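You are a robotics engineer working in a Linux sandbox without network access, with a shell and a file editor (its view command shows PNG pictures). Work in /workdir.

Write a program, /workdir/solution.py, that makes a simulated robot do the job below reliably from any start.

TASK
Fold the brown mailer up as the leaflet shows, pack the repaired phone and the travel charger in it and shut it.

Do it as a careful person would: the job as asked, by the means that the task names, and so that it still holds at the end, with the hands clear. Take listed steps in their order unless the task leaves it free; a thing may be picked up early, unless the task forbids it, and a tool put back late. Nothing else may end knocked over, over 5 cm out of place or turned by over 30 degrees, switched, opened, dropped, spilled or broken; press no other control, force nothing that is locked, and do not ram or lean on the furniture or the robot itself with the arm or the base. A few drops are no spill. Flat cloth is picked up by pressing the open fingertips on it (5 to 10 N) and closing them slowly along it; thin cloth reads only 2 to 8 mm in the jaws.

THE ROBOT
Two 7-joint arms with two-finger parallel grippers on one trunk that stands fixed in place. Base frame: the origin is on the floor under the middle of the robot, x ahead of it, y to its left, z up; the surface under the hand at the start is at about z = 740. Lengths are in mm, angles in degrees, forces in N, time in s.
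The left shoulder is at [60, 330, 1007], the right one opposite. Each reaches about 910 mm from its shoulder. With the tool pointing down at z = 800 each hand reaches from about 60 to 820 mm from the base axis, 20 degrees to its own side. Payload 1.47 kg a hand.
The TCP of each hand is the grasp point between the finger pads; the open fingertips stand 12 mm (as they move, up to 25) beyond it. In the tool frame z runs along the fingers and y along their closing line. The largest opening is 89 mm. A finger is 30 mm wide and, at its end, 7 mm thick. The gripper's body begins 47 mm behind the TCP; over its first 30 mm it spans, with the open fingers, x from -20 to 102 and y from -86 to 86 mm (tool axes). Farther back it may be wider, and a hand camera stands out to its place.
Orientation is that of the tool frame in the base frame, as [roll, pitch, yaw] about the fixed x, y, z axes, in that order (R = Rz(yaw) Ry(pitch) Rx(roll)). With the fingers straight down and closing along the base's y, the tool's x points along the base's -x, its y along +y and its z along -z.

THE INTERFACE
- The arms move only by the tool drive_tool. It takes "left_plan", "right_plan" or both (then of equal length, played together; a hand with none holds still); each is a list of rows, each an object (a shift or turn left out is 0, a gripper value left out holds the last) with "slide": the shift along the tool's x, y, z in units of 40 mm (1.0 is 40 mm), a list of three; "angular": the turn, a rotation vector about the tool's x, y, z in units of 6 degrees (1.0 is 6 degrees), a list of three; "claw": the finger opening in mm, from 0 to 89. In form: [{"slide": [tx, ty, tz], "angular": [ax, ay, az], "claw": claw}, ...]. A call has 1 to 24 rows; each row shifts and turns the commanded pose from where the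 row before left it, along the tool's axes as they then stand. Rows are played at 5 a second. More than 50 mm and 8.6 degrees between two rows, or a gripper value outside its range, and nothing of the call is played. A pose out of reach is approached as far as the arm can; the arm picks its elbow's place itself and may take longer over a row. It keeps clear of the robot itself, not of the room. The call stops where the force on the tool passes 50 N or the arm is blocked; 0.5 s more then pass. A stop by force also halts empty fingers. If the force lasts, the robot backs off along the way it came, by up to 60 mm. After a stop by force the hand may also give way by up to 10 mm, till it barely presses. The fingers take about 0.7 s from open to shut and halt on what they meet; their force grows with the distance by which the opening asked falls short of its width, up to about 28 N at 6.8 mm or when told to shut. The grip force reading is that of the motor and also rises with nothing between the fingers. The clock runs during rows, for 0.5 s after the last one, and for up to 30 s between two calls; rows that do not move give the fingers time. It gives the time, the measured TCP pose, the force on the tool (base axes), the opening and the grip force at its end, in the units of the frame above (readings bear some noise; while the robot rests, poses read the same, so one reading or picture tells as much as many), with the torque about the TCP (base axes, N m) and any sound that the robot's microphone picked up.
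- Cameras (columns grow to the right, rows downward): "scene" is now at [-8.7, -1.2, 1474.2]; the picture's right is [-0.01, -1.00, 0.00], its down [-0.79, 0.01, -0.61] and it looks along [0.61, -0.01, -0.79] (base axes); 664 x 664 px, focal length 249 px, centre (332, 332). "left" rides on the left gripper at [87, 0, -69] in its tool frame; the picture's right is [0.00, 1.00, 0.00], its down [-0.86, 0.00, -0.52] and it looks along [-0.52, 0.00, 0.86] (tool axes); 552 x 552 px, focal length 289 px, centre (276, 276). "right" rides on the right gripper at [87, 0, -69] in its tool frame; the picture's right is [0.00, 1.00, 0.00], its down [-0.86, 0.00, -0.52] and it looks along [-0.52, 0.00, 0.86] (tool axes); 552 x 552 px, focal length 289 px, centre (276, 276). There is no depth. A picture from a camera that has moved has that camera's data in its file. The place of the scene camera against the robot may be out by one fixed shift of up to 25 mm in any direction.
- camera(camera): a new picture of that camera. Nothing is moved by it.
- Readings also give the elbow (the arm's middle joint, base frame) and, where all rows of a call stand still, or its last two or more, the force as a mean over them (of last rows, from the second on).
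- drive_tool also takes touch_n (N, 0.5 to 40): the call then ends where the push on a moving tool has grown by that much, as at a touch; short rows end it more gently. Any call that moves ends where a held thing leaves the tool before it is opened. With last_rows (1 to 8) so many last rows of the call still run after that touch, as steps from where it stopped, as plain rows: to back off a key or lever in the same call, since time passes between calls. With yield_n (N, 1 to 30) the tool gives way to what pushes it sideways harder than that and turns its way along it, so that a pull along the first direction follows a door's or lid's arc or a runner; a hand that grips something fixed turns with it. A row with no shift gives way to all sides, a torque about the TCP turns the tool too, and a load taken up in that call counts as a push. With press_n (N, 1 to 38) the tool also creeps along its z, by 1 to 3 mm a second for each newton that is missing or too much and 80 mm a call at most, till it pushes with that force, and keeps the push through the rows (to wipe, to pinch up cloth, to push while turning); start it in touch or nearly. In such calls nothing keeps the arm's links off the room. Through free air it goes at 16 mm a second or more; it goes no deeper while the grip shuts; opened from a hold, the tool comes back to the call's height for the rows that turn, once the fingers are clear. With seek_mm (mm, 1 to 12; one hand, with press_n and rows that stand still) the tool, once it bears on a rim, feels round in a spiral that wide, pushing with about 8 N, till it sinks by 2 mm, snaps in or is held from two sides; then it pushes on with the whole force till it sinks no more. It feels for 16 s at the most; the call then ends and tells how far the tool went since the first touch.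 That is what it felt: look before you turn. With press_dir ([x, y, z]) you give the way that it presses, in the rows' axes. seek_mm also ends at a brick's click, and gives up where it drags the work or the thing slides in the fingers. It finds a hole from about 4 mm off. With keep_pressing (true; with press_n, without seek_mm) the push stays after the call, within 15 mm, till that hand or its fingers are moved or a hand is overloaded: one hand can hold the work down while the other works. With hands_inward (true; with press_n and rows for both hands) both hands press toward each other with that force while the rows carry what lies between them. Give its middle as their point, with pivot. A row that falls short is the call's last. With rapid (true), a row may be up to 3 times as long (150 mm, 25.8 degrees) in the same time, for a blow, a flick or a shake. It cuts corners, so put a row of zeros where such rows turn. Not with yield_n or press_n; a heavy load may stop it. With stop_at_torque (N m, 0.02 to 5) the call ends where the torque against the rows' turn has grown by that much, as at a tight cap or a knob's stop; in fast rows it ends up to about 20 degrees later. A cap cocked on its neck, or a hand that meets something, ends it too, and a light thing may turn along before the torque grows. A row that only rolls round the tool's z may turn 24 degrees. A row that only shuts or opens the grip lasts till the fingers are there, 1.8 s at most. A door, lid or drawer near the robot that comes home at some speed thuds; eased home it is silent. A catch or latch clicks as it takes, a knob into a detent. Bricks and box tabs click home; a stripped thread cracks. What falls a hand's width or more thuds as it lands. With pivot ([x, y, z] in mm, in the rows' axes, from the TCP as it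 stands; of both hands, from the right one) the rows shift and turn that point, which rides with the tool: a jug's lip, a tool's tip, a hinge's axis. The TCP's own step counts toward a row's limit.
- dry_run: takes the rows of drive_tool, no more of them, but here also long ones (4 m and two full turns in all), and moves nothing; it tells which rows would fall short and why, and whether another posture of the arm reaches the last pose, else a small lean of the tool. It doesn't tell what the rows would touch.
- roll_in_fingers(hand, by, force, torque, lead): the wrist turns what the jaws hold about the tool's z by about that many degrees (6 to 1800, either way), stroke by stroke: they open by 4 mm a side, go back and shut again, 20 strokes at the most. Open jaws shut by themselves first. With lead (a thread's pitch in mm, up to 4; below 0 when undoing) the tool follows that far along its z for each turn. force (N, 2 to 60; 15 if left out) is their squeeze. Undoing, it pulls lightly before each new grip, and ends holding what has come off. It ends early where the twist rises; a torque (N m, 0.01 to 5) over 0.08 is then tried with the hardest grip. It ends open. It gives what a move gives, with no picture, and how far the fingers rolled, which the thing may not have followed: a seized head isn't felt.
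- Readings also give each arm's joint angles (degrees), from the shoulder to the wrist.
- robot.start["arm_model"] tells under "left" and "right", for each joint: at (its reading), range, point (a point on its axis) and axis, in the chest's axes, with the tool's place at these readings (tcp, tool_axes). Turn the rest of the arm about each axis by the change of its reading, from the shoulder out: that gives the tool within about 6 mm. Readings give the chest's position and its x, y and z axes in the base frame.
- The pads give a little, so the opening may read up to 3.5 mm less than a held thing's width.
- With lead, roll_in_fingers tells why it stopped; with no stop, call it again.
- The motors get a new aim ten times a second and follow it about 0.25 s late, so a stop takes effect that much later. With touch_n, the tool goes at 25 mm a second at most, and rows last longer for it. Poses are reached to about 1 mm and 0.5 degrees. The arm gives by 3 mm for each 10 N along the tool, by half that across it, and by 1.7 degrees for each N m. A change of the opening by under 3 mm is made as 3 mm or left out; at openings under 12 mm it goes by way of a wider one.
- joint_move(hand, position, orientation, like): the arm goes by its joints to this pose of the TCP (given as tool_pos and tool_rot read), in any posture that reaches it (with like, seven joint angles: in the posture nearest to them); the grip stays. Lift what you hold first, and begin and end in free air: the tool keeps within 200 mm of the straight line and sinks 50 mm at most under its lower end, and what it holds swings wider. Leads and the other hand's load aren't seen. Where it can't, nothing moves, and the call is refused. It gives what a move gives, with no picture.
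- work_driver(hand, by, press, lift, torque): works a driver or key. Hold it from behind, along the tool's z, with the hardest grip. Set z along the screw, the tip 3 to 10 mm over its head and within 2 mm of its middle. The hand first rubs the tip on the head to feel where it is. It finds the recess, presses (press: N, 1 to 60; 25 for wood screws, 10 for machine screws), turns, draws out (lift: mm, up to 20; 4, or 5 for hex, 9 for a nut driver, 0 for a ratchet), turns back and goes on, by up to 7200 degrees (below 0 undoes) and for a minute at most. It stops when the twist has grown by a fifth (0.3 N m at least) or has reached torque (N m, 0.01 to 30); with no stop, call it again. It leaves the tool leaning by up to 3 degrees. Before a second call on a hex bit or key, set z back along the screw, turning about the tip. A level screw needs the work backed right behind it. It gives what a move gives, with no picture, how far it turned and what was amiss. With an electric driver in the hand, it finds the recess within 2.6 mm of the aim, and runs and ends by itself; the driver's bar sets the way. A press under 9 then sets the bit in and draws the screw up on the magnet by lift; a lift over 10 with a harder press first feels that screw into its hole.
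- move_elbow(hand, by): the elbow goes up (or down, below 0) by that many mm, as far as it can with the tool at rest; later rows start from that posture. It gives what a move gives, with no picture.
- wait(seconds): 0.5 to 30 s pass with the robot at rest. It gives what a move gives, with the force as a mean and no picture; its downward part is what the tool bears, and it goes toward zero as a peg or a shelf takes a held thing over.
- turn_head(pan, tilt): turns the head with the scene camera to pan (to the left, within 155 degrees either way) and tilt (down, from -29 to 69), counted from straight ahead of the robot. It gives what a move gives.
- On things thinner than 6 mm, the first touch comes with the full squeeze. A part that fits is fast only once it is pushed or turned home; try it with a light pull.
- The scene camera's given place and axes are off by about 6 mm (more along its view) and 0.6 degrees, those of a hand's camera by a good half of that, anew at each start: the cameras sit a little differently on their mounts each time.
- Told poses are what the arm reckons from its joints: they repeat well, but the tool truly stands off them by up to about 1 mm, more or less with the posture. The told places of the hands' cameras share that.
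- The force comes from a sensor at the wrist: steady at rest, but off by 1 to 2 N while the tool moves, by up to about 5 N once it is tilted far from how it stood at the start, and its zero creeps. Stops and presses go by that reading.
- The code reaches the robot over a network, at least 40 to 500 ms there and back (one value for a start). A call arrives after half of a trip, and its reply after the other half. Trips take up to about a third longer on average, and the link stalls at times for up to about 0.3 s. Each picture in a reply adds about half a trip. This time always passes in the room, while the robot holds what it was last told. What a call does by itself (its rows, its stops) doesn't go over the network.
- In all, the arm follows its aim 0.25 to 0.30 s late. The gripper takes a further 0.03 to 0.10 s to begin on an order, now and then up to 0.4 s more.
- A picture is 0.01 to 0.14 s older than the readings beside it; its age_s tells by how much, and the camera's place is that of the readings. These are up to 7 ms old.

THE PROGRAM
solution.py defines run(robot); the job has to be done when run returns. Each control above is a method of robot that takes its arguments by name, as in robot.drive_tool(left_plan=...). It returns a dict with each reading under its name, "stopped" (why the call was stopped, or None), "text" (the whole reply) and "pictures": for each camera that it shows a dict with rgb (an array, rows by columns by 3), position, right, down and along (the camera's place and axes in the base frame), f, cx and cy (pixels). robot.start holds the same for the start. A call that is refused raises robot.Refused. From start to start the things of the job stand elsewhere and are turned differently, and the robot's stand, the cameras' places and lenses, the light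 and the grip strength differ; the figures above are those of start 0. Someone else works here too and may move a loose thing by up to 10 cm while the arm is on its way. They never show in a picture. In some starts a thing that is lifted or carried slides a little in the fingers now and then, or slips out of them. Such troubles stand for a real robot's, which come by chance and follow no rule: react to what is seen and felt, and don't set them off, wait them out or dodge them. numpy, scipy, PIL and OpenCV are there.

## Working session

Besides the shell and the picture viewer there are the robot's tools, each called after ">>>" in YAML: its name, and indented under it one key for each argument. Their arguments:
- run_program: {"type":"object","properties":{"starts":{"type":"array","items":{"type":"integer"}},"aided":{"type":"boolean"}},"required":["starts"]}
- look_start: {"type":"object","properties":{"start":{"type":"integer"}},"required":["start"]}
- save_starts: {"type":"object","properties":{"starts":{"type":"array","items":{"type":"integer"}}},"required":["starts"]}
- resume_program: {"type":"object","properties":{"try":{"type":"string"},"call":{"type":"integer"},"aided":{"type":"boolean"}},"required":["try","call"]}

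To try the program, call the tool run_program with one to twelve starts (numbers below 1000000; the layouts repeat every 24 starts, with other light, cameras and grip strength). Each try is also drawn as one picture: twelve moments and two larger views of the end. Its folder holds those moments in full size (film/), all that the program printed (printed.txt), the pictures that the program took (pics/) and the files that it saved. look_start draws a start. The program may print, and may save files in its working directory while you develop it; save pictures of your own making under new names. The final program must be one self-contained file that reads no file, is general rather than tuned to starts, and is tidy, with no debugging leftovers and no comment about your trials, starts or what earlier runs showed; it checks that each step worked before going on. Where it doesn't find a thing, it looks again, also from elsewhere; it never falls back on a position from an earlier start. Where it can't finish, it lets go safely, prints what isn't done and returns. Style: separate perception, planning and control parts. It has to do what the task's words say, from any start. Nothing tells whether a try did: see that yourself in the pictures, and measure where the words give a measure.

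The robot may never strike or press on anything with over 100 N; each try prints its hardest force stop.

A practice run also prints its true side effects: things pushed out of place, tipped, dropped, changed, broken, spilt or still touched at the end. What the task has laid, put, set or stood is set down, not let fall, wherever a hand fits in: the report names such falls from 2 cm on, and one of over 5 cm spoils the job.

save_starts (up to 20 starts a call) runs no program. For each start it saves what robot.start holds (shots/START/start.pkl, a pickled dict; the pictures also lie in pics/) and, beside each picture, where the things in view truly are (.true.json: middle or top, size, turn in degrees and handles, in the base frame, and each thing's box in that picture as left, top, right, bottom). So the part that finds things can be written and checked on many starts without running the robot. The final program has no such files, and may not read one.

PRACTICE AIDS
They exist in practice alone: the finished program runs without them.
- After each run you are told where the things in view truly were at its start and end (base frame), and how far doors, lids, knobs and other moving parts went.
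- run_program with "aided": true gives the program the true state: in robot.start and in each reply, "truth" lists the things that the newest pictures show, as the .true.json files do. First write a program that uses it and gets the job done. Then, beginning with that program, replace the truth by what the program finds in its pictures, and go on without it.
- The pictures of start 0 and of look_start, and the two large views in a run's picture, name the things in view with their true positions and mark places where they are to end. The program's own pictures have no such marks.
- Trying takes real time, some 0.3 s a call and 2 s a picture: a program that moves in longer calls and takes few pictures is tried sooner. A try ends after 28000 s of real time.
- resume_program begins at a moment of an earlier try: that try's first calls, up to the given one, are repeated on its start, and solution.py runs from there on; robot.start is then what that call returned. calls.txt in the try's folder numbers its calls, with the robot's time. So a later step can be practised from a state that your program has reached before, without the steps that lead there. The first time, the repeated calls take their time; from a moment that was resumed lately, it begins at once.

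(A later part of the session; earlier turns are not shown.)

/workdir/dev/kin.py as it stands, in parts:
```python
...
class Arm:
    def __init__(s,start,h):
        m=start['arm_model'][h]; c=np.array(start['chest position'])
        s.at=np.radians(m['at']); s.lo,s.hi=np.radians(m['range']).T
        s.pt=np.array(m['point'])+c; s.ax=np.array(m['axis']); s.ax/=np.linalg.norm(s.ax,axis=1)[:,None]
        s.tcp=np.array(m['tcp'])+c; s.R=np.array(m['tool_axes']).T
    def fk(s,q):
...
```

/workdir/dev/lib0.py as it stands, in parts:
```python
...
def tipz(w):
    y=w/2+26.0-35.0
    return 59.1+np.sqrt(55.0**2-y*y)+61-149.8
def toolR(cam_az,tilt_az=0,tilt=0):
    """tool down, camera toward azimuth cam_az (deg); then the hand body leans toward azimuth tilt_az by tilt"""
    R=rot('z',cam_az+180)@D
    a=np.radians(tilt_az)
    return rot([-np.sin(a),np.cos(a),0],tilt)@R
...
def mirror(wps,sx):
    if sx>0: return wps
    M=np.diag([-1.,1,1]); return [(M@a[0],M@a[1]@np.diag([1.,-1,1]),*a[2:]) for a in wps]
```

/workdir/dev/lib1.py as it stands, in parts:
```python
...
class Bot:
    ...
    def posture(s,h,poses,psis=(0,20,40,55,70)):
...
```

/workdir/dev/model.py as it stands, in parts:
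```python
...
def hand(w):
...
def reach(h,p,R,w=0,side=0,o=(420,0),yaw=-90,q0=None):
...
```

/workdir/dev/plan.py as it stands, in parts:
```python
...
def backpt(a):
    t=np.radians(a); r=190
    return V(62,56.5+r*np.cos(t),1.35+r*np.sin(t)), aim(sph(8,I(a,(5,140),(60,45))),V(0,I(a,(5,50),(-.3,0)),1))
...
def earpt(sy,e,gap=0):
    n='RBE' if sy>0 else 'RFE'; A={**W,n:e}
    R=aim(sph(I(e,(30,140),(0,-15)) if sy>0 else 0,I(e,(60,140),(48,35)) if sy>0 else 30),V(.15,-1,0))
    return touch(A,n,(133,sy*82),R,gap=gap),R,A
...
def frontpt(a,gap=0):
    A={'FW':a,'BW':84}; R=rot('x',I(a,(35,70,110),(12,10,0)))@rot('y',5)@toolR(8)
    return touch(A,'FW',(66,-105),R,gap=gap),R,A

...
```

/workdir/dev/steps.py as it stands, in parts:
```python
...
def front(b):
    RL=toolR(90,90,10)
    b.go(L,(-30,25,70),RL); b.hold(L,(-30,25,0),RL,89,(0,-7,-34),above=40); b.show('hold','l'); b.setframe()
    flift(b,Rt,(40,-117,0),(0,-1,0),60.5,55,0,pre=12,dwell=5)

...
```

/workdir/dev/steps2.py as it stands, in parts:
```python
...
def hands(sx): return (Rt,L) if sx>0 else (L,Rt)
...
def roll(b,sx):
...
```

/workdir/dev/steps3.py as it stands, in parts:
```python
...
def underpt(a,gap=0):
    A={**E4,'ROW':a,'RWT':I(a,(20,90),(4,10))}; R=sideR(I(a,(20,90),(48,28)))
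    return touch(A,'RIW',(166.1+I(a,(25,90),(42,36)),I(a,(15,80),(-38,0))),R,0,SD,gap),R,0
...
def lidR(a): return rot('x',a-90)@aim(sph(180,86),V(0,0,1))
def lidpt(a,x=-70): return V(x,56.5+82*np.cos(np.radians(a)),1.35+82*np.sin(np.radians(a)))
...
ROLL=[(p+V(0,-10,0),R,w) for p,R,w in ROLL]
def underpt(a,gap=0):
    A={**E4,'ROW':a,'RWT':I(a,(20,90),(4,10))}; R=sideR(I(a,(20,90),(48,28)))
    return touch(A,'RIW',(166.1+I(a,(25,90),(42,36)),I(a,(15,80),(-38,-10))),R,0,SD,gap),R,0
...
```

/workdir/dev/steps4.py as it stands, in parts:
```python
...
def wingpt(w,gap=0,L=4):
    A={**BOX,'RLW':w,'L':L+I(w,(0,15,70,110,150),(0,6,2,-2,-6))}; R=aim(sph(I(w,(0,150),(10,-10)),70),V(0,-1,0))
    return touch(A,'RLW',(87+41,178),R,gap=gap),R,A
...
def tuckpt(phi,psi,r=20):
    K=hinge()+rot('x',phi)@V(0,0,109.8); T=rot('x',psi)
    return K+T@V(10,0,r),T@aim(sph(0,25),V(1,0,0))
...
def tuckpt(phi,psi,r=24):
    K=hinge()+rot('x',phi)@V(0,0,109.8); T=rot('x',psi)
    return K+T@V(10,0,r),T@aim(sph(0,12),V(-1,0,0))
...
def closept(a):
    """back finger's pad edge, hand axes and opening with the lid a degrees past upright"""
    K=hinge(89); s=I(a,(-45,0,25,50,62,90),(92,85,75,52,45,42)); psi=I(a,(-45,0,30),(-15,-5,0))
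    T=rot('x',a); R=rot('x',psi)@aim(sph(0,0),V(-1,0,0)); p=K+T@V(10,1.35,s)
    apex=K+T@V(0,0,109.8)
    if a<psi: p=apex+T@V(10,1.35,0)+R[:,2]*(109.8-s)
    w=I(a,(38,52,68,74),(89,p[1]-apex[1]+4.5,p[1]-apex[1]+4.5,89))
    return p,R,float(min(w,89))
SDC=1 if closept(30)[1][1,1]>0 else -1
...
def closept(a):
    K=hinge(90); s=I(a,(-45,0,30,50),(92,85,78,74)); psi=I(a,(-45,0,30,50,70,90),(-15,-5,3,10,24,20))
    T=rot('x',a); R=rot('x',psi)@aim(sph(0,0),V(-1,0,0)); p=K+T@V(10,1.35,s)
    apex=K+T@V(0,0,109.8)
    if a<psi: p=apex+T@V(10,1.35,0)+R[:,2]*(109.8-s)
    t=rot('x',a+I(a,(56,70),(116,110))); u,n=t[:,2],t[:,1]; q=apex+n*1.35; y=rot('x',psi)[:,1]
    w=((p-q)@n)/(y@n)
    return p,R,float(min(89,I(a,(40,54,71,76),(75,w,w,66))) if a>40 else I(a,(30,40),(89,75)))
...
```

```bash
mkdir -p /workdir/src; cd /workdir/src
cat > p1_model.py <<'E'
"""Folds the brown mailer as its leaflet shows, packs the phone and the charger, and shuts it.

Lengths are in mm, angles in degrees, forces in N. The mailer's frame has its origin on the bench
under the middle of the base, y toward the lid and x toward the right side wall.
"""
from collections import namedtuple

import cv2
import numpy as np
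from scipy.spatial.transform import Rotation


class Trouble(Exception):
    """Something did not go as planned; the step may be tried again."""


# ======================================================================== geometry

def vec(*values):
    return np.array(values, float)


def unit(v):
    return v / np.linalg.norm(v, axis=-1, keepdims=True)


def rot(axis, degrees):
    axis = np.eye(3)['xyz'.index(axis)] if isinstance(axis, str) else unit(vec(*axis))
    cross = np.array([[0, -axis[2], axis[1]], [axis[2], 0, -axis[0]], [-axis[1], axis[0], 0]])
    angle = np.radians(degrees)
    return np.eye(3) + np.sin(angle) * cross + (1 - np.cos(angle)) * cross @ cross


def turn_between(a, b):
    """The rotation vector, in degrees about the axes a, that leads to the axes b."""
    return np.degrees(Rotation.from_matrix(a.T @ b).as_rotvec())


def heading(degrees):
    return rot('z', degrees)[:, 0]


def wrap(degrees, period=360):
    return (degrees + period / 2) % period - period / 2


def ramp(x, xs, ys):
    return float(np.interp(x, xs, ys))


def span(first, last, step):
    """Evenly spaced values from first to last, both included, at most step apart."""
    return np.linspace(first, last, int(np.ceil(abs(last - first) / step)) + 1)


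def rectangle(x0, x1, y0, y1):
    return [(x0, y0), (x1, y0), (x1, y1), (x0, y1)]


def within(points, outline, margin=0):
    """Which points lie in a convex outline, or less than the margin outside it."""
    corners = np.array(outline, float)
    sides = unit(np.roll(corners, -1, 0) - corners)
    offsets = points[..., None, :2] - corners
    left = sides[:, 0] * offsets[..., 1] - sides[:, 1] * offsets[..., 0]
    return (left >= -margin).all(-1) | (left <= margin).all(-1)


BENCH = 740.0
UP = vec(0, 0, 1)


class Frame:
    """A place (x, y, yaw) on the bench. A flipped frame mirrors x, so that one plan serves both hands."""

    def __init__(self, place, flipped=False):
        sign = -1 if flipped else 1
        self.origin = vec(place[0], place[1], BENCH)
        self.axes = rot('z', place[2]) @ np.diag([sign, 1, 1])
        self.jaws = np.diag([1, sign, 1])

    def point_out(self, point):
        return self.origin + point @ self.axes.T

    def point_in(self, point):
        return (point - self.origin) @ self.axes

    def pose_out(self, point, axes):
        return self.point_out(point), self.axes @ axes @ self.jaws

    def pose_in(self, point, axes):
        return self.point_in(point), self.axes.T @ axes @ self.jaws


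WORLD = Frame((0, 0, 0))


# ======================================================================== models

CARD = 2.7
SIDES = {'right': 1, 'left': -1}
Panel = namedtuple('Panel', 'parent hinge axis outline')


def mailer_panels():
    """The panels of the flat blank, each with the crease that joins it to its parent."""
    panels = {
        'base': Panel(None, None, None, rectangle(-98.3, 98.3, -56.5, 56.5)),
        'front': Panel('base', (0, -56.5), (-1, 0), rectangle(-95, 95, -117, -56.5)),
        'back': Panel('base', (0, 56.5), (1, 0), rectangle(-95, 95, 56.5, 117.4)),
        'lid': Panel('back', (0, 117.4), (1, 0), rectangle(-87, 87, 117.4, 227.2)),
        'tuck': Panel('lid', (0, 227.2), (1, 0), [(-80, 227.2), (80, 227.2), (80, 262), (74, 276), (60, 281.5),
                                                  (-60, 281.5), (-74, 276), (-80, 262)]),
    }
    ear = [(95, 59.5), (147, 59.5), (147, 101), (124, 113.4), (95, 114.4)]
    for side, sign in SIDES.items():
        for name, parent, outline in (
                ('front ear', 'front', [(x, -y) for x, y in ear]),
                ('back ear', 'back', ear),
                ('outer', 'base', rectangle(98.3, 159.3, -58, 58)),
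                ('top', f'{side} outer', rectangle(159.3, 166.1, -56, 56)),
                ('inner', f'{side} top', [(166.1, -55.5), (226.3, -52.5), (226.3, 52.5), (166.1, 55.5)]),
                ('wing', 'lid', [(87, 120.5), (105, 127), (125, 145), (137, 168), (137, 203), (87, 220)])):
            outline = [(sign * x, y) for x, y in outline]
            panels[f'{side} {name}'] = Panel(parent, (outline[0][0], 0), (0, -sign), outline)
    return panels


PANELS = mailer_panels()


def panel_poses(folds):
    """Each panel's middle plane in the mailer's frame, for the given fold angles."""
    poses = {'base': (np.eye(3), UP * CARD / 2)}
    for name, panel in PANELS.items():
        if panel.parent:
            axes, origin = poses[panel.parent]
            turn, hinge = rot((*panel.axis, 0), folds.get(name, 0)), vec(*panel.hinge, 0)
            poses[name] = axes @ turn, origin + axes @ (hinge - turn @ hinge)
    return poses


# A thing to pack: its size, the axis by which it is held in the mailer, and its seat (x, y, yaw) there.
Thing = namedtuple('Thing', 'name size held_across seat')
PHONE = Thing('phone', (49, 114, 16), 0, (-22.5, -1, 90))
CHARGER = Thing('charger', (38, 52, 20), 1, (59, -1, 0))

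WIDE = 89


def finger_reach(width):
    """How far the fingertips stand beyond the TCP; they swing on 55 mm links."""
    return np.sqrt(55 ** 2 - (width / 2 - 9) ** 2) - 29.7


def shut_fingers():
    """Points on the surface of the shut fingers, from the middle of their tips, in tool axes."""
    profile = [(0, 0), (6.5, 0), (7, -11), (13, -11), (13, -43)]
    rim = np.vstack([np.linspace(a, b, 14) for a, b in zip(profile, profile[1:])])
    return np.array([(x, sign * y, z) for x in span(-15, 15, 4) for sign in (1, -1) for y, z in rim])


SHUT_FINGERS = shut_fingers()


class Arm:
    """The kinematics of one arm, from the robot's own description of it."""

    def __init__(self, start, name):
        model, chest = start['arm_model'][name], np.array(start['chest position'])
        self.outward = -SIDES[name]
        self.home = np.array(model['at'])
        self.low, self.high = np.array(model['range']).T
        self.points, self.axes = np.array(model['point']) + chest, unit(np.array(model['axis']))
        self.tool = np.array(model['tcp']) + chest, np.array(model['tool_axes']).T
        self.shoulder = self.points[0]

    def forward(self, joints):
        """The TCP, the tool's axes, and each joint's point and axis."""
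        turn, shift, points, axes = np.eye(3), np.zeros(3), [], []
        for point, axis, angle in zip(self.points, self.axes, joints - self.home):
            points.append(turn @ point + shift)
            axes.append(turn @ axis)
            step = rot(axis, angle)
            shift, turn = shift + turn @ (point - step @ point), turn @ step
        return turn @ self.tool[0] + shift, turn @ self.tool[1], np.array(points), np.array(axes)

    def solve(self, pose, joints, swing):
        """Joints near the given ones for a pose, with the elbow swung outward by that angle; or None."""
        for _ in range(40):
            tcp, tool_axes, points, axes = self.forward(joints)
            line = points[5] - points[0]
            normal = rot(line, -self.outward * swing) @ unit(np.cross(line, UP))
            error = np.r_[(pose[0] - tcp) / 200, Rotation.from_matrix(pose[1] @ tool_axes.T).as_rotvec(),
                          (points[0] - points[3]) @ normal / 300]
            if np.linalg.norm(error) < 5e-3:
                return joints
            elbow = np.r_[np.cross(axes[:3], points[3] - points[:3]) @ normal / 300, np.zeros(4)]
            jacobian = np.r_[np.cross(axes, tcp - points).T / 200, axes.T, [elbow]]
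            step = jacobian.T @ np.linalg.solve(jacobian @ jacobian.T + 0.002 * np.eye(7), error)
            joints = joints + np.degrees(step) * min(1, 0.5 / np.abs(step).max())
        return None

    def follow(self, poses, swing):
        """The joints for each of the poses in turn, or None if one is out of reach."""
        point, axes = poses[0]
        wrist = point - 200 * axes[:, 2] - self.shoulder
        twist = 75 * np.sign(swing)
        joints = vec(-self.outward * np.degrees(np.arctan2(wrist[1], wrist[0])) - twist, 6 + swing, twist,
                     132, -swing, 57, 0)
        _, now, _, joint_axes = self.forward(joints)
        joints[6] = (np.degrees(np.arctan2(axes[:, 0] @ now[:, 1], axes[:, 0] @ now[:, 0]))
                     * np.sign(joint_axes[6] @ now[:, 2]))
        path = []
        for pose in poses:
            joints = self.solve(pose, joints, swing)
            if joints is None:
                return None
            path.append(joints)
        path = np.array(path)
        return path - 360 * np.round((path.max(0) + path.min(0) - self.low - self.high) / 720)

    def postures(self, poses, swings):
        """(cost, first joints) for the postures that follow all the poses, the most comfortable first."""
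        found = []
        for swing in swings:
            path = self.follow(poses, swing)
            margin = -1 if path is None else np.minimum(path - self.low, self.high - path).min()
            if margin > 0:
                cost = 4 * max(0, 32 - margin) + 0.4 * abs(swing - 20) + 2 * max(0, 26 - path[:, 5].min())
                found.append((cost, path[0]))
        return sorted(found, key=lambda posture: posture[0])


E
cat > p4_control.py <<'E'
# ======================================================================== control

GIVE = 0.55  # mm that the arm gives for each newton


class Slipped(Trouble):
    """What the hand carried has left it."""


class Link:
    """The line to the robot, with its latest readings."""

    def __init__(self, robot):
        self.robot, self.readings, self.clicks = robot, robot.start, 0

    def call(self, name, **arguments):
        try:
            reply = getattr(self.robot, name)(**arguments)
        except self.robot.Refused as refusal:
            raise Trouble(f'{name} was refused: {refusal}') from None
        if 'left_tool_pos' in reply:
            self.readings = reply
        self.clicks += sum(line.count('click') for line in reply['text'].splitlines() if 'heard' in line)
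        return reply

    def wait(self, seconds):
        self.call('wait', seconds=seconds)

    def picture(self, camera):
        return self.call('camera', camera=camera)['pictures'][camera]


class Hand:
    """One hand. Aims, shifts and forces are in its present frame."""

    def __init__(self, link, name):
        self.link, self.name, self.frame = link, name, WORLD
        self.arm = Arm(link.robot.start, name)
        self.width, self.zero, self.command = self.opening(), np.zeros(3), self.pose()

    def reading(self, name):
        return np.array(self.link.readings[f'{self.name}_{name}'])

    def pose(self):
        return self.reading('tool_pos'), Rotation.from_euler('xyz', self.reading('tool_rot'), degrees=True).as_matrix()

    def opening(self):
        return float(self.reading('grip_width'))

    def force(self):
        """The force that the work puts on the tool."""
        return (self.reading('contact_force') - self.zero) @ self.frame.axes

    def place(self, pad=0, commanded=False):
        """Where the hand is, or is told to be, as an aim."""
        tcp, axes = self.frame.pose_in(*(self.command if commanded else self.pose()))
        width = self.width if commanded else self.opening()
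        return Aim(tcp + axes @ fingertip(width, pad), axes, self.width, pad)

    def settle(self):
        """In free air: takes the present pose as the commanded one and the present force as none."""
        self.command, self.zero = self.pose(), self.reading('contact_force')

    def resync(self, loaded=True):
        """Works out the commanded pose after a call that ended by itself."""
        (tcp, axes), load = self.pose(), self.reading('contact_force') - self.zero
        self.command = tcp - (GIVE * load if loaded and np.linalg.norm(load) > 2.5 else 0), axes

    def target(self, aim):
        return self.frame.pose_out(aim.point - aim.axes @ fingertip(aim.width, aim.pad), aim.axes)

    def row(self, tcp, axes, width):
        """The row that leads toward a pose; the commanded pose follows it."""
        here, now = self.command
        slide, turn = (tcp - here) @ now, turn_between(now, axes)
        slide *= min(1, 49 / (np.linalg.norm(slide) + 1e-9))
        turn *= min(1, (23 if np.abs(turn[:2]).max() < 1e-3 else 8.5) / (np.linalg.norm(turn) + 1e-9))
        row = {'slide': (slide / 40).tolist(), 'angular': (turn / 6).tolist()}
        if width != self.width:
            row['claw'] = self.width = float(width)
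        self.command = here + now @ slide, now @ Rotation.from_rotvec(np.radians(turn)).as_matrix()
        return row

    def go(self, aims, step=40, turn=8, touch=None, carrying=False):
        """Moves through the aims, in rows of at most step and turn. True if a touch ended the move."""
        stops, (here, now) = [], self.command
        for aim in aims:
            tcp, axes = self.target(aim)
            spin = turn_between(now, axes)
            count = int(np.ceil(max(np.linalg.norm(tcp - here) / step, np.linalg.norm(spin) / turn, 1)))
            stops += [(here + (tcp - here) * part, now @ Rotation.from_rotvec(np.radians(spin * part)).as_matrix(),
                       aim.width) for part in np.arange(1, count + 1) / count]
            here, now = tcp, axes
        for _ in range(40):
            if not stops:
                return False
            plan = {f'{self.name}_plan': [self.row(*stop) for stop in stops[:24]]}
            reply = self.link.call('drive_tool', **plan, **({'touch_n': touch} if touch else {}))
            stopped = reply['stopped']
            if stopped and 'left the tool' in stopped:
                self.resync(loaded=False)
                if carrying:
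                    raise Slipped('the load slipped from the fingers')
                stops = stops[max(0, int(re.search(r'row (\d+)|$', stopped).group(1) or 1) - 1):]
            elif stopped or 'out of reach' in reply['text']:
                self.resync(loaded='now the measured' not in (stopped or ''))
                if touch and stopped and 'as was asked' in stopped:
                    return True
                raise Trouble(f'the {self.name} hand was stopped: {stopped or "a pose is out of reach"}')
            else:
                stops = stops[24:]
        raise Trouble(f'the {self.name} hand does not get on')

    def shift(self, offset, **how):
        aim = self.place(commanded=True)
        return self.go([aim.moved(*offset)], **how)

    def grip(self, width):
        """Sets the opening with the TCP at rest, and gives the opening reached."""
        self.link.call('drive_tool', **{f'{self.name}_plan': [{'claw': float(width)}]})
        self.width = width
        return self.opening()

    def push(self, force, rounds=3, tolerance=2):
        """Shifts the hand till it pushes with this force."""
        for _ in range(rounds):
            missing = vec(*force) + self.force()
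            if np.abs(missing).max() < tolerance:
                break
            self.shift(missing * 0.5, step=6)

    def keep_pressing(self, force):
        down = -self.command[1][2]
        self.link.call('drive_tool', **{f'{self.name}_plan': [{}] * 2}, press_n=force, keep_pressing=True,
                       press_dir=down.tolist())
        self.resync()

    def enter(self, aims, swings=(0, 20, 40)):
        """Goes by the joints to the first aim, in a posture that suits all of them."""
        poses = [self.target(aim) for aim in aims]
        if aims[0].width != self.width:
            self.grip(aims[0].width)
        tcp, axes = poses[0]
        for _, joints in self.arm.postures(poses, swings):
            try:
                reply = self.link.call('joint_move', hand=self.name, position=tcp.tolist(), like=joints.tolist(),
                                       orientation=Rotation.from_matrix(axes).as_euler('xyz', degrees=True).tolist())
            except Trouble:
                continue
            self.settle()
            if not reply['stopped']:
                return
        raise Trouble(f'the {self.name} arm does not get into a posture for its next move')


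E
sed -i 's/^from collections import namedtuple/import re\nfrom collections import namedtuple/' p1_model.py
cat > p3_plan.py <<'E'
# ======================================================================== planning
# Plans for the mailer are for the right hand, in the mailer's frame; the left hand takes them mirrored.

class Aim(namedtuple('Aim', 'point axes width pad', defaults=(0, 0))):
    """A pose of the hand, given by its fingertips: their middle (pad 0) or the edge of one pad (1 or -1)."""

    def moved(self, x=0, y=0, z=0):
        return self._replace(point=self.point + vec(x, y, z))

    def drawn_back(self, distance):
        return self._replace(point=self.point - self.axes[:, 2] * distance)

    def aside(self, y=-20, z=150):
        """The same attitude at the place beside the mailer where the arm is free to change its posture."""
        return self._replace(point=vec(245, y, z))


def fingertip(width, pad):
    return vec(0, pad * width / 2, finger_reach(width))


def tool(toward, lean, camera):
    """Axes of a hand that leans from upright toward an azimuth, with its camera on the given side."""
    z = -rot(heading(toward + 90), lean) @ UP
    camera = vec(*camera)
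    x = unit(camera - z * (camera @ z))
    return np.stack([x, np.cross(z, x), z], 1)


OUTWARD, INWARD, FORWARD, REARWARD = (1, 0, 0), (-1, 0, 0), (0, -1, 0), (0, 1, 0)


def arc(hinge, radius, angle, outward):
    return vec(*hinge) + radius * (np.cos(np.radians(angle)) * vec(*outward) + np.sin(np.radians(angle)) * UP)


def against(folds, name, spot, axes, gap=0):
    """The aim at which the shut fingers just touch a panel's outer face, near a spot of the flat blank."""
    panel_axes, origin = panel_poses(folds)[name]
    point = origin + panel_axes @ vec(*spot, 0)
    fingers = (point + SHUT_FINGERS @ axes.T - origin) @ panel_axes
    depth = fingers[within(fingers, PANELS[name].outline), 2].max()
    return Aim(point - panel_axes[:, 2] * (depth + CARD / 2 + gap), axes)


WALLS_UP = {'front': 84, 'back': 84}
TRAY = {'front': 89, 'back': 89}
LOOK_LOW = Aim(vec(120, -40, 190), tool(0, 15, FORWARD), WIDE)
LOOK_HIGH = Aim(vec(130, -10, 270), tool(0, 15, FORWARD), WIDE)
HOLD_BACK = Aim(vec(10, 90, CARD), tool(90, 26, REARWARD), WIDE)
HOLD_FRONT_OF_BASE = Aim(vec(20, -22, CARD), tool(-90, 15, FORWARD), WIDE)
HOLD_BACK_OF_BASE = Aim(vec(50, 12, CARD), tool(0, 0, FORWARD), WIDE)
HOLD_FLAP = Aim(vec(195, 0, CARD), tool(0, 20, OUTWARD), WIDE)
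HOLD_BASE = Aim(vec(40, -3, CARD), tool(0, 20, OUTWARD))
HOLD_RIM = Aim(vec(94.5, -5, 70), tool(0, 85, FORWARD))
PINCH_FRONT = Aim(vec(40, -56.5, 28), tool(0, 15, OUTWARD), 50)


def front_edge(x):
    """One open finger just outside the flat front wall's edge."""
    return Aim(vec(x, -117, 0), tool(-90, 6, OUTWARD), 50, 1)


def under_lid(angle):
    """Raising the back wall from under the far end of the lid."""
    return Aim(arc((62, 56.5, CARD / 2), 190, angle, REARWARD),
               tool(8, ramp(angle, (5, 140), (60, 45)), (0, ramp(angle, (5, 50), (-0.3, 0)), 1)))


def on_front(angle):
    axes = rot('x', ramp(angle, (35, 70, 110), (12, 10, 0))) @ tool(0, 5, heading(8))
    return against({'front': angle}, 'front', (66, -105), axes)


def on_ear(wall, angle, gap=0):
    if wall == 'back':
        axes = tool(ramp(angle, (30, 130), (0, -20)), ramp(angle, (60, 140), (48, 35)),
                    (ramp(angle, (30, 130), (0.15, -0.15)), -1, 0))
    else:
        axes = tool(0, 30, (0.15, -1, 0))
    name = f'right {wall} ear'
    return against({**WALLS_UP, name: angle}, name, (133, 82 if wall == 'back' else -82), axes, gap)


def on_lid_corner(back, lid, x=70):
    """Holding the lid's lower corner from the side, for these angles of the back wall and the lid."""
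    return Aim(arc((x, 56.5, CARD / 2), 82, back, REARWARD), rot('x', back + lid - 90) @ tool(0, 86, UP), 56)


def under_flap(angle):
    axes = tool(0, ramp(angle, (20, 90), (48, 28)), FORWARD) @ rot('z', ramp(angle, (30, 80), (25, 0)))
    spot = ramp(angle, (25, 90), (208, 202)), ramp(angle, (15, 80), (-30, -10))
    return against({'right outer': angle, 'right top': ramp(angle, (20, 90), (4, 10))}, 'right inner', spot, axes)


def rolling():
    """The inner finger takes the flap over and down into the tray, while the outer one backs the wall."""
    return [Aim(vec(x, -10, z), tool(0, lean, FORWARD), width, 1) for x, z, lean, width in (
        (88, 98, 26, 0), (76, 91, 24, 20), (66, 80, 22, 42), (62, 71, 20, 48), (61, 63, 18, 48), (60, 52, 10, 47),
        (60, 40, 3, 46), (61, 30, 0, 44))]


def squeezing():
    """The fingers close on the rolled wall, down by its tabs."""
    return [Aim(vec(x, -10, z), tool(0, 0, FORWARD), width, 1) for x, z, width in (
        (66, 20, 36), (72, 12, 29), (77, 10, 24), (81, 10, 20), (85, 11, 16), (89, 12, 12), (91.5, 13, 8))]


def on_wing(angle, gap=0):
    lid = ramp(angle, (0, 15, 70, 110, 150), (3, 9, 5, 1, -3))
    axes = tool(ramp(angle, (0, 150), (10, -10)), 70, FORWARD)
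    return against({**TRAY, 'lid': lid, 'right wing': angle}, 'right wing', (128, 178), axes, gap)


LID_CREASE = vec(0, 57, 62.2)
LID_LENGTH = 109.8


def on_tuck(lid, tuck):
    """Holding the tuck flap by its faces; both angles are from upright, toward the front."""
    crease = LID_CREASE + rot('x', lid) @ UP * LID_LENGTH
    return Aim(crease + rot('x', tuck) @ vec(10, 0, 24), rot('x', tuck) @ tool(0, 12, INWARD))


def shutting(lid):
    """The rear finger brings the lid down, while the front one bends the tuck flap in behind the front wall."""
    along = ramp(lid, (-45, 0, 32, 42, 54), (92, 88, 95, 95, 74))
    lean = ramp(lid, (-45, 0, 32, 42, 54, 70, 90), (-15, -8, -4, 0, 12, 24, 20))
    axes = rot('x', lean) @ tool(0, 0, INWARD)
    end = LID_CREASE + rot('x', lid) @ vec(10, CARD / 2, LID_LENGTH)
    down = axes[:, 2] if lid < lean else -rot('x', lid) @ UP
    return Aim(end + down * (LID_LENGTH - along), axes, ramp(lid, (33, 42, 71, 77), (WIDE, 38, 38, 66)), 1)


E
cat p1_model.py p3_plan.py p4_control.py > /tmp/m.py; cd ../dev; cat > t4.py <<'E'
import sys; sys.path.insert(0,'/tmp')
import m
from steps4 import *
def cmp(n,a,old,pad=None):
    print(n,np.abs(a.point-old[0]).max().round(2),np.abs(a.axes-old[1]).max().round(3),(a.pad,pad) if pad is not None else '')
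cmp('back',m.under_lid(30),backpt(30)); cmp('front',m.on_front(50),frontpt(50)); cmp('ear',m.on_ear('front',50),earpt(-1,50)); cmp('flap',m.under_flap(21),underpt(21)); cmp('roll',m.rolling()[2],ROLL[2],SD)
cmp('wing',m.on_wing(80),wingpt(80)); cmp('tuck',m.on_tuck(-40,30),tuckpt(-40,30)); cmp('close',m.shutting(60),closept(60),SDC); cmp('close',m.shutting(-40),closept(-40),SDC)
cmp('lid',m.on_lid_corner(80,3),mirror([(lidpt(80),lidR(83))],-1)[0]); R=toolR(0,-90,6); cmp('edge',m.front_edge(30),(V(30,-117,0),R),1 if R[:,1]@V(0,-1,0)>0 else -1)
print(tipz(0),m.finger_reach(0),tipz(89),m.finger_reach(89))
E
python t4.py
```

```text
back 0.0 0.0 
front 0.0 0.001 
ear 0.0 0.0 
flap 0.09 0.0 
roll 0.0 0.0 (1, 1)
wing 1.06 0.0 
tuck 1.63 0.0 
close 0.5 0.0 (1, 1)
close 0.5 0.0 (1, 1)
lid 0.0 0.0 
edge 0.0 0.0 (1, 1)
24.558639865002135 24.558639865002146 12.30892762258992 12.308927622589938
```

```bash
cd /workdir; ls; ls src dev; wc -l src/* dev/*.py; cat src/p1_model.py
```

```text
dev
pics
runs
shots
solution.py
src
start0
dev:
__pycache__
a.png
b.png
fing.py
geo.py
kin.py
lib0.py
lib1.py
m0.png
m1.png
m2.png
m3.png
model.py
mont.py
o1.py
ortho.py
plan.py
steps.py
steps2.py
steps3.py
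steps4.py
summ.py
t1.py
t2.py
t3.py
t4.py

src:
p1_model.py
p3_plan.py
p4_control.py
  235 src/p1_model.py
  134 src/p3_plan.py
  155 src/p4_control.py
   12 dev/fing.py
   14 dev/geo.py
   49 dev/kin.py
  137 dev/lib0.py
  165 dev/lib1.py
   96 dev/model.py
   10 dev/mont.py
   11 dev/o1.py
   22 dev/ortho.py
   32 dev/plan.py
   91 dev/steps.py
   99 dev/steps2.py
  119 dev/steps3.py
   93 dev/steps4.py
    7 dev/summ.py
    7 dev/t1.py
   22 dev/t2.py
   15 dev/t3.py
    9 dev/t4.py
 1534 total
"""Folds the brown mailer as its leaflet shows, packs the phone and the charger, and shuts it.

Lengths are in mm, angles in degrees, forces in N. The mailer's frame has its origin on the bench
under the middle of the base, y toward the lid and x toward the right side wall.
"""
import re
from collections import namedtuple

import cv2
import numpy as np
from scipy.spatial.transform import Rotation


class Trouble(Exception):
    """Something did not go as planned; the step may be tried again."""


# ======================================================================== geometry

def vec(*values):
    return np.array(values, float)


def unit(v):
    return v / np.linalg.norm(v, axis=-1, keepdims=True)


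def rot(axis, degrees):
    axis = np.eye(3)['xyz'.index(axis)] if isinstance(axis, str) else unit(vec(*axis))
    cross = np.array([[0, -axis[2], axis[1]], [axis[2], 0, -axis[0]], [-axis[1], axis[0], 0]])
    angle = np.radians(degrees)
    return np.eye(3) + np.sin(angle) * cross + (1 - np.cos(angle)) * cross @ cross


def turn_between(a, b):
    """The rotation vector, in degrees about the axes a, that leads to the axes b."""
    return np.degrees(Rotation.from_matrix(a.T @ b).as_rotvec())


def heading(degrees):
    return rot('z', degrees)[:, 0]


def wrap(degrees, period=360):
    return (degrees + period / 2) % period - period / 2


def ramp(x, xs, ys):
    return float(np.interp(x, xs, ys))


def span(first, last, step):
    """Evenly spaced values from first to last, both included, at most step apart."""
    return np.linspace(first, last, int(np.ceil(abs(last - first) / step)) + 1)


def rectangle(x0, x1, y0, y1):
    return [(x0, y0), (x1, y0), (x1, y1), (x0, y1)]


def within(points, outline, margin=0):
    """Which points lie in a convex outline, or less than the margin outside it."""
    corners = np.array(outline, float)
    sides = unit(np.roll(corners, -1, 0) - corners)
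    offsets = points[..., None, :2] - corners
    left = sides[:, 0] * offsets[..., 1] - sides[:, 1] * offsets[..., 0]
    return (left >= -margin).all(-1) | (left <= margin).all(-1)


BENCH = 740.0
UP = vec(0, 0, 1)


class Frame:
    """A place (x, y, yaw) on the bench. A flipped frame mirrors x, so that one plan serves both hands."""

    def __init__(self, place, flipped=False):
        sign = -1 if flipped else 1
        self.origin = vec(place[0], place[1], BENCH)
        self.axes = rot('z', place[2]) @ np.diag([sign, 1, 1])
        self.jaws = np.diag([1, sign, 1])

    def point_out(self, point):
        return self.origin + point @ self.axes.T

    def point_in(self, point):
        return (point - self.origin) @ self.axes

    def pose_out(self, point, axes):
        return self.point_out(point), self.axes @ axes @ self.jaws

    def pose_in(self, point, axes):
        return self.point_in(point), self.axes.T @ axes @ self.jaws


WORLD = Frame((0, 0, 0))


# ======================================================================== models

CARD = 2.7
SIDES = {'right': 1, 'left': -1}
Panel = namedtuple('Panel', 'parent hinge axis outline')


def mailer_panels():
    """The panels of the flat blank, each with the crease that joins it to its parent."""
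    panels = {
        'base': Panel(None, None, None, rectangle(-98.3, 98.3, -56.5, 56.5)),
        'front': Panel('base', (0, -56.5), (-1, 0), rectangle(-95, 95, -117, -56.5)),
        'back': Panel('base', (0, 56.5), (1, 0), rectangle(-95, 95, 56.5, 117.4)),
        'lid': Panel('back', (0, 117.4), (1, 0), rectangle(-87, 87, 117.4, 227.2)),
        'tuck': Panel('lid', (0, 227.2), (1, 0), [(-80, 227.2), (80, 227.2), (80, 262), (74, 276), (60, 281.5),
                                                  (-60, 281.5), (-74, 276), (-80, 262)]),
    }
    ear = [(95, 59.5), (147, 59.5), (147, 101), (124, 113.4), (95, 114.4)]
    for side, sign in SIDES.items():
        for name, parent, outline in (
                ('front ear', 'front', [(x, -y) for x, y in ear]),
                ('back ear', 'back', ear),
                ('outer', 'base', rectangle(98.3, 159.3, -58, 58)),
                ('top', f'{side} outer', rectangle(159.3, 166.1, -56, 56)),
                ('inner', f'{side} top', [(166.1, -55.5), (226.3, -52.5), (226.3, 52.5), (166.1, 55.5)]),
                ('wing', 'lid', [(87, 120.5), (105, 127), (125, 145), (137, 168), (137, 203), (87, 220)])):
            outline = [(sign * x, y) for x, y in outline]
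            panels[f'{side} {name}'] = Panel(parent, (outline[0][0], 0), (0, -sign), outline)
    return panels


PANELS = mailer_panels()


def panel_poses(folds):
    """Each panel's middle plane in the mailer's frame, for the given fold angles."""
    poses = {'base': (np.eye(3), UP * CARD / 2)}
    for name, panel in PANELS.items():
        if panel.parent:
            axes, origin = poses[panel.parent]
            turn, hinge = rot((*panel.axis, 0), folds.get(name, 0)), vec(*panel.hinge, 0)
            poses[name] = axes @ turn, origin + axes @ (hinge - turn @ hinge)
    return poses


# A thing to pack: its size, the axis by which it is held in the mailer, and its seat (x, y, yaw) there.
Thing = namedtuple('Thing', 'name size held_across seat')
PHONE = Thing('phone', (49, 114, 16), 0, (-22.5, -1, 90))
CHARGER = Thing('charger', (38, 52, 20), 1, (59, -1, 0))

WIDE = 89


def finger_reach(width):
    """How far the fingertips stand beyond the TCP; they swing on 55 mm links."""
    return np.sqrt(55 ** 2 - (width / 2 - 9) ** 2) - 29.7


def shut_fingers():
    """Points on the surface of the shut fingers, from the middle of their tips, in tool axes."""
    profile = [(0, 0), (6.5, 0), (7, -11), (13, -11), (13, -43)]
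    rim = np.vstack([np.linspace(a, b, 14) for a, b in zip(profile, profile[1:])])
    return np.array([(x, sign * y, z) for x in span(-15, 15, 4) for sign in (1, -1) for y, z in rim])


SHUT_FINGERS = shut_fingers()


class Arm:
    """The kinematics of one arm, from the robot's own description of it."""

    def __init__(self, start, name):
        model, chest = start['arm_model'][name], np.array(start['chest position'])
        self.outward = -SIDES[name]
        self.home = np.array(model['at'])
        self.low, self.high = np.array(model['range']).T
        self.points, self.axes = np.array(model['point']) + chest, unit(np.array(model['axis']))
        self.tool = np.array(model['tcp']) + chest, np.array(model['tool_axes']).T
        self.shoulder = self.points[0]

    def forward(self, joints):
        """The TCP, the tool's axes, and each joint's point and axis."""
        turn, shift, points, axes = np.eye(3), np.zeros(3), [], []
        for point, axis, angle in zip(self.points, self.axes, joints - self.home):
            points.append(turn @ point + shift)
            axes.append(turn @ axis)
            step = rot(axis, angle)
            shift, turn = shift + turn @ (point - step @ point), turn @ step
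        return turn @ self.tool[0] + shift, turn @ self.tool[1], np.array(points), np.array(axes)

    def solve(self, pose, joints, swing):
        """Joints near the given ones for a pose, with the elbow swung outward by that angle; or None."""
        for _ in range(40):
            tcp, tool_axes, points, axes = self.forward(joints)
            line = points[5] - points[0]
            normal = rot(line, -self.outward * swing) @ unit(np.cross(line, UP))
            error = np.r_[(pose[0] - tcp) / 200, Rotation.from_matrix(pose[1] @ tool_axes.T).as_rotvec(),
                          (points[0] - points[3]) @ normal / 300]
            if np.linalg.norm(error) < 5e-3:
                return joints
            elbow = np.r_[np.cross(axes[:3], points[3] - points[:3]) @ normal / 300, np.zeros(4)]
            jacobian = np.r_[np.cross(axes, tcp - points).T / 200, axes.T, [elbow]]
            step = jacobian.T @ np.linalg.solve(jacobian @ jacobian.T + 0.002 * np.eye(7), error)
            joints = joints + np.degrees(step) * min(1, 0.5 / np.abs(step).max())
        return None

    def follow(self, poses, swing):
        """The joints for each of the poses in turn, or None if one is out of reach."""
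        point, axes = poses[0]
        wrist = point - 200 * axes[:, 2] - self.shoulder
        twist = 75 * np.sign(swing)
        joints = vec(-self.outward * np.degrees(np.arctan2(wrist[1], wrist[0])) - twist, 6 + swing, twist,
                     132, -swing, 57, 0)
        _, now, _, joint_axes = self.forward(joints)
        joints[6] = (np.degrees(np.arctan2(axes[:, 0] @ now[:, 1], axes[:, 0] @ now[:, 0]))
                     * np.sign(joint_axes[6] @ now[:, 2]))
        path = []
        for pose in poses:
            joints = self.solve(pose, joints, swing)
            if joints is None:
                return None
            path.append(joints)
        path = np.array(path)
        return path - 360 * np.round((path.max(0) + path.min(0) - self.low - self.high) / 720)

    def postures(self, poses, swings):
        """(cost, first joints) for the postures that follow all the poses, the most comfortable first."""
        found = []
        for swing in swings:
            path = self.follow(poses, swing)
            margin = -1 if path is None else np.minimum(path - self.low, self.high - path).min()
            if margin > 0:
                cost = 4 * max(0, 32 - margin) + 0.4 * abs(swing - 20) + 2 * max(0, 26 - path[:, 5].min())
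                found.append((cost, path[0]))
        return sorted(found, key=lambda posture: posture[0])
```

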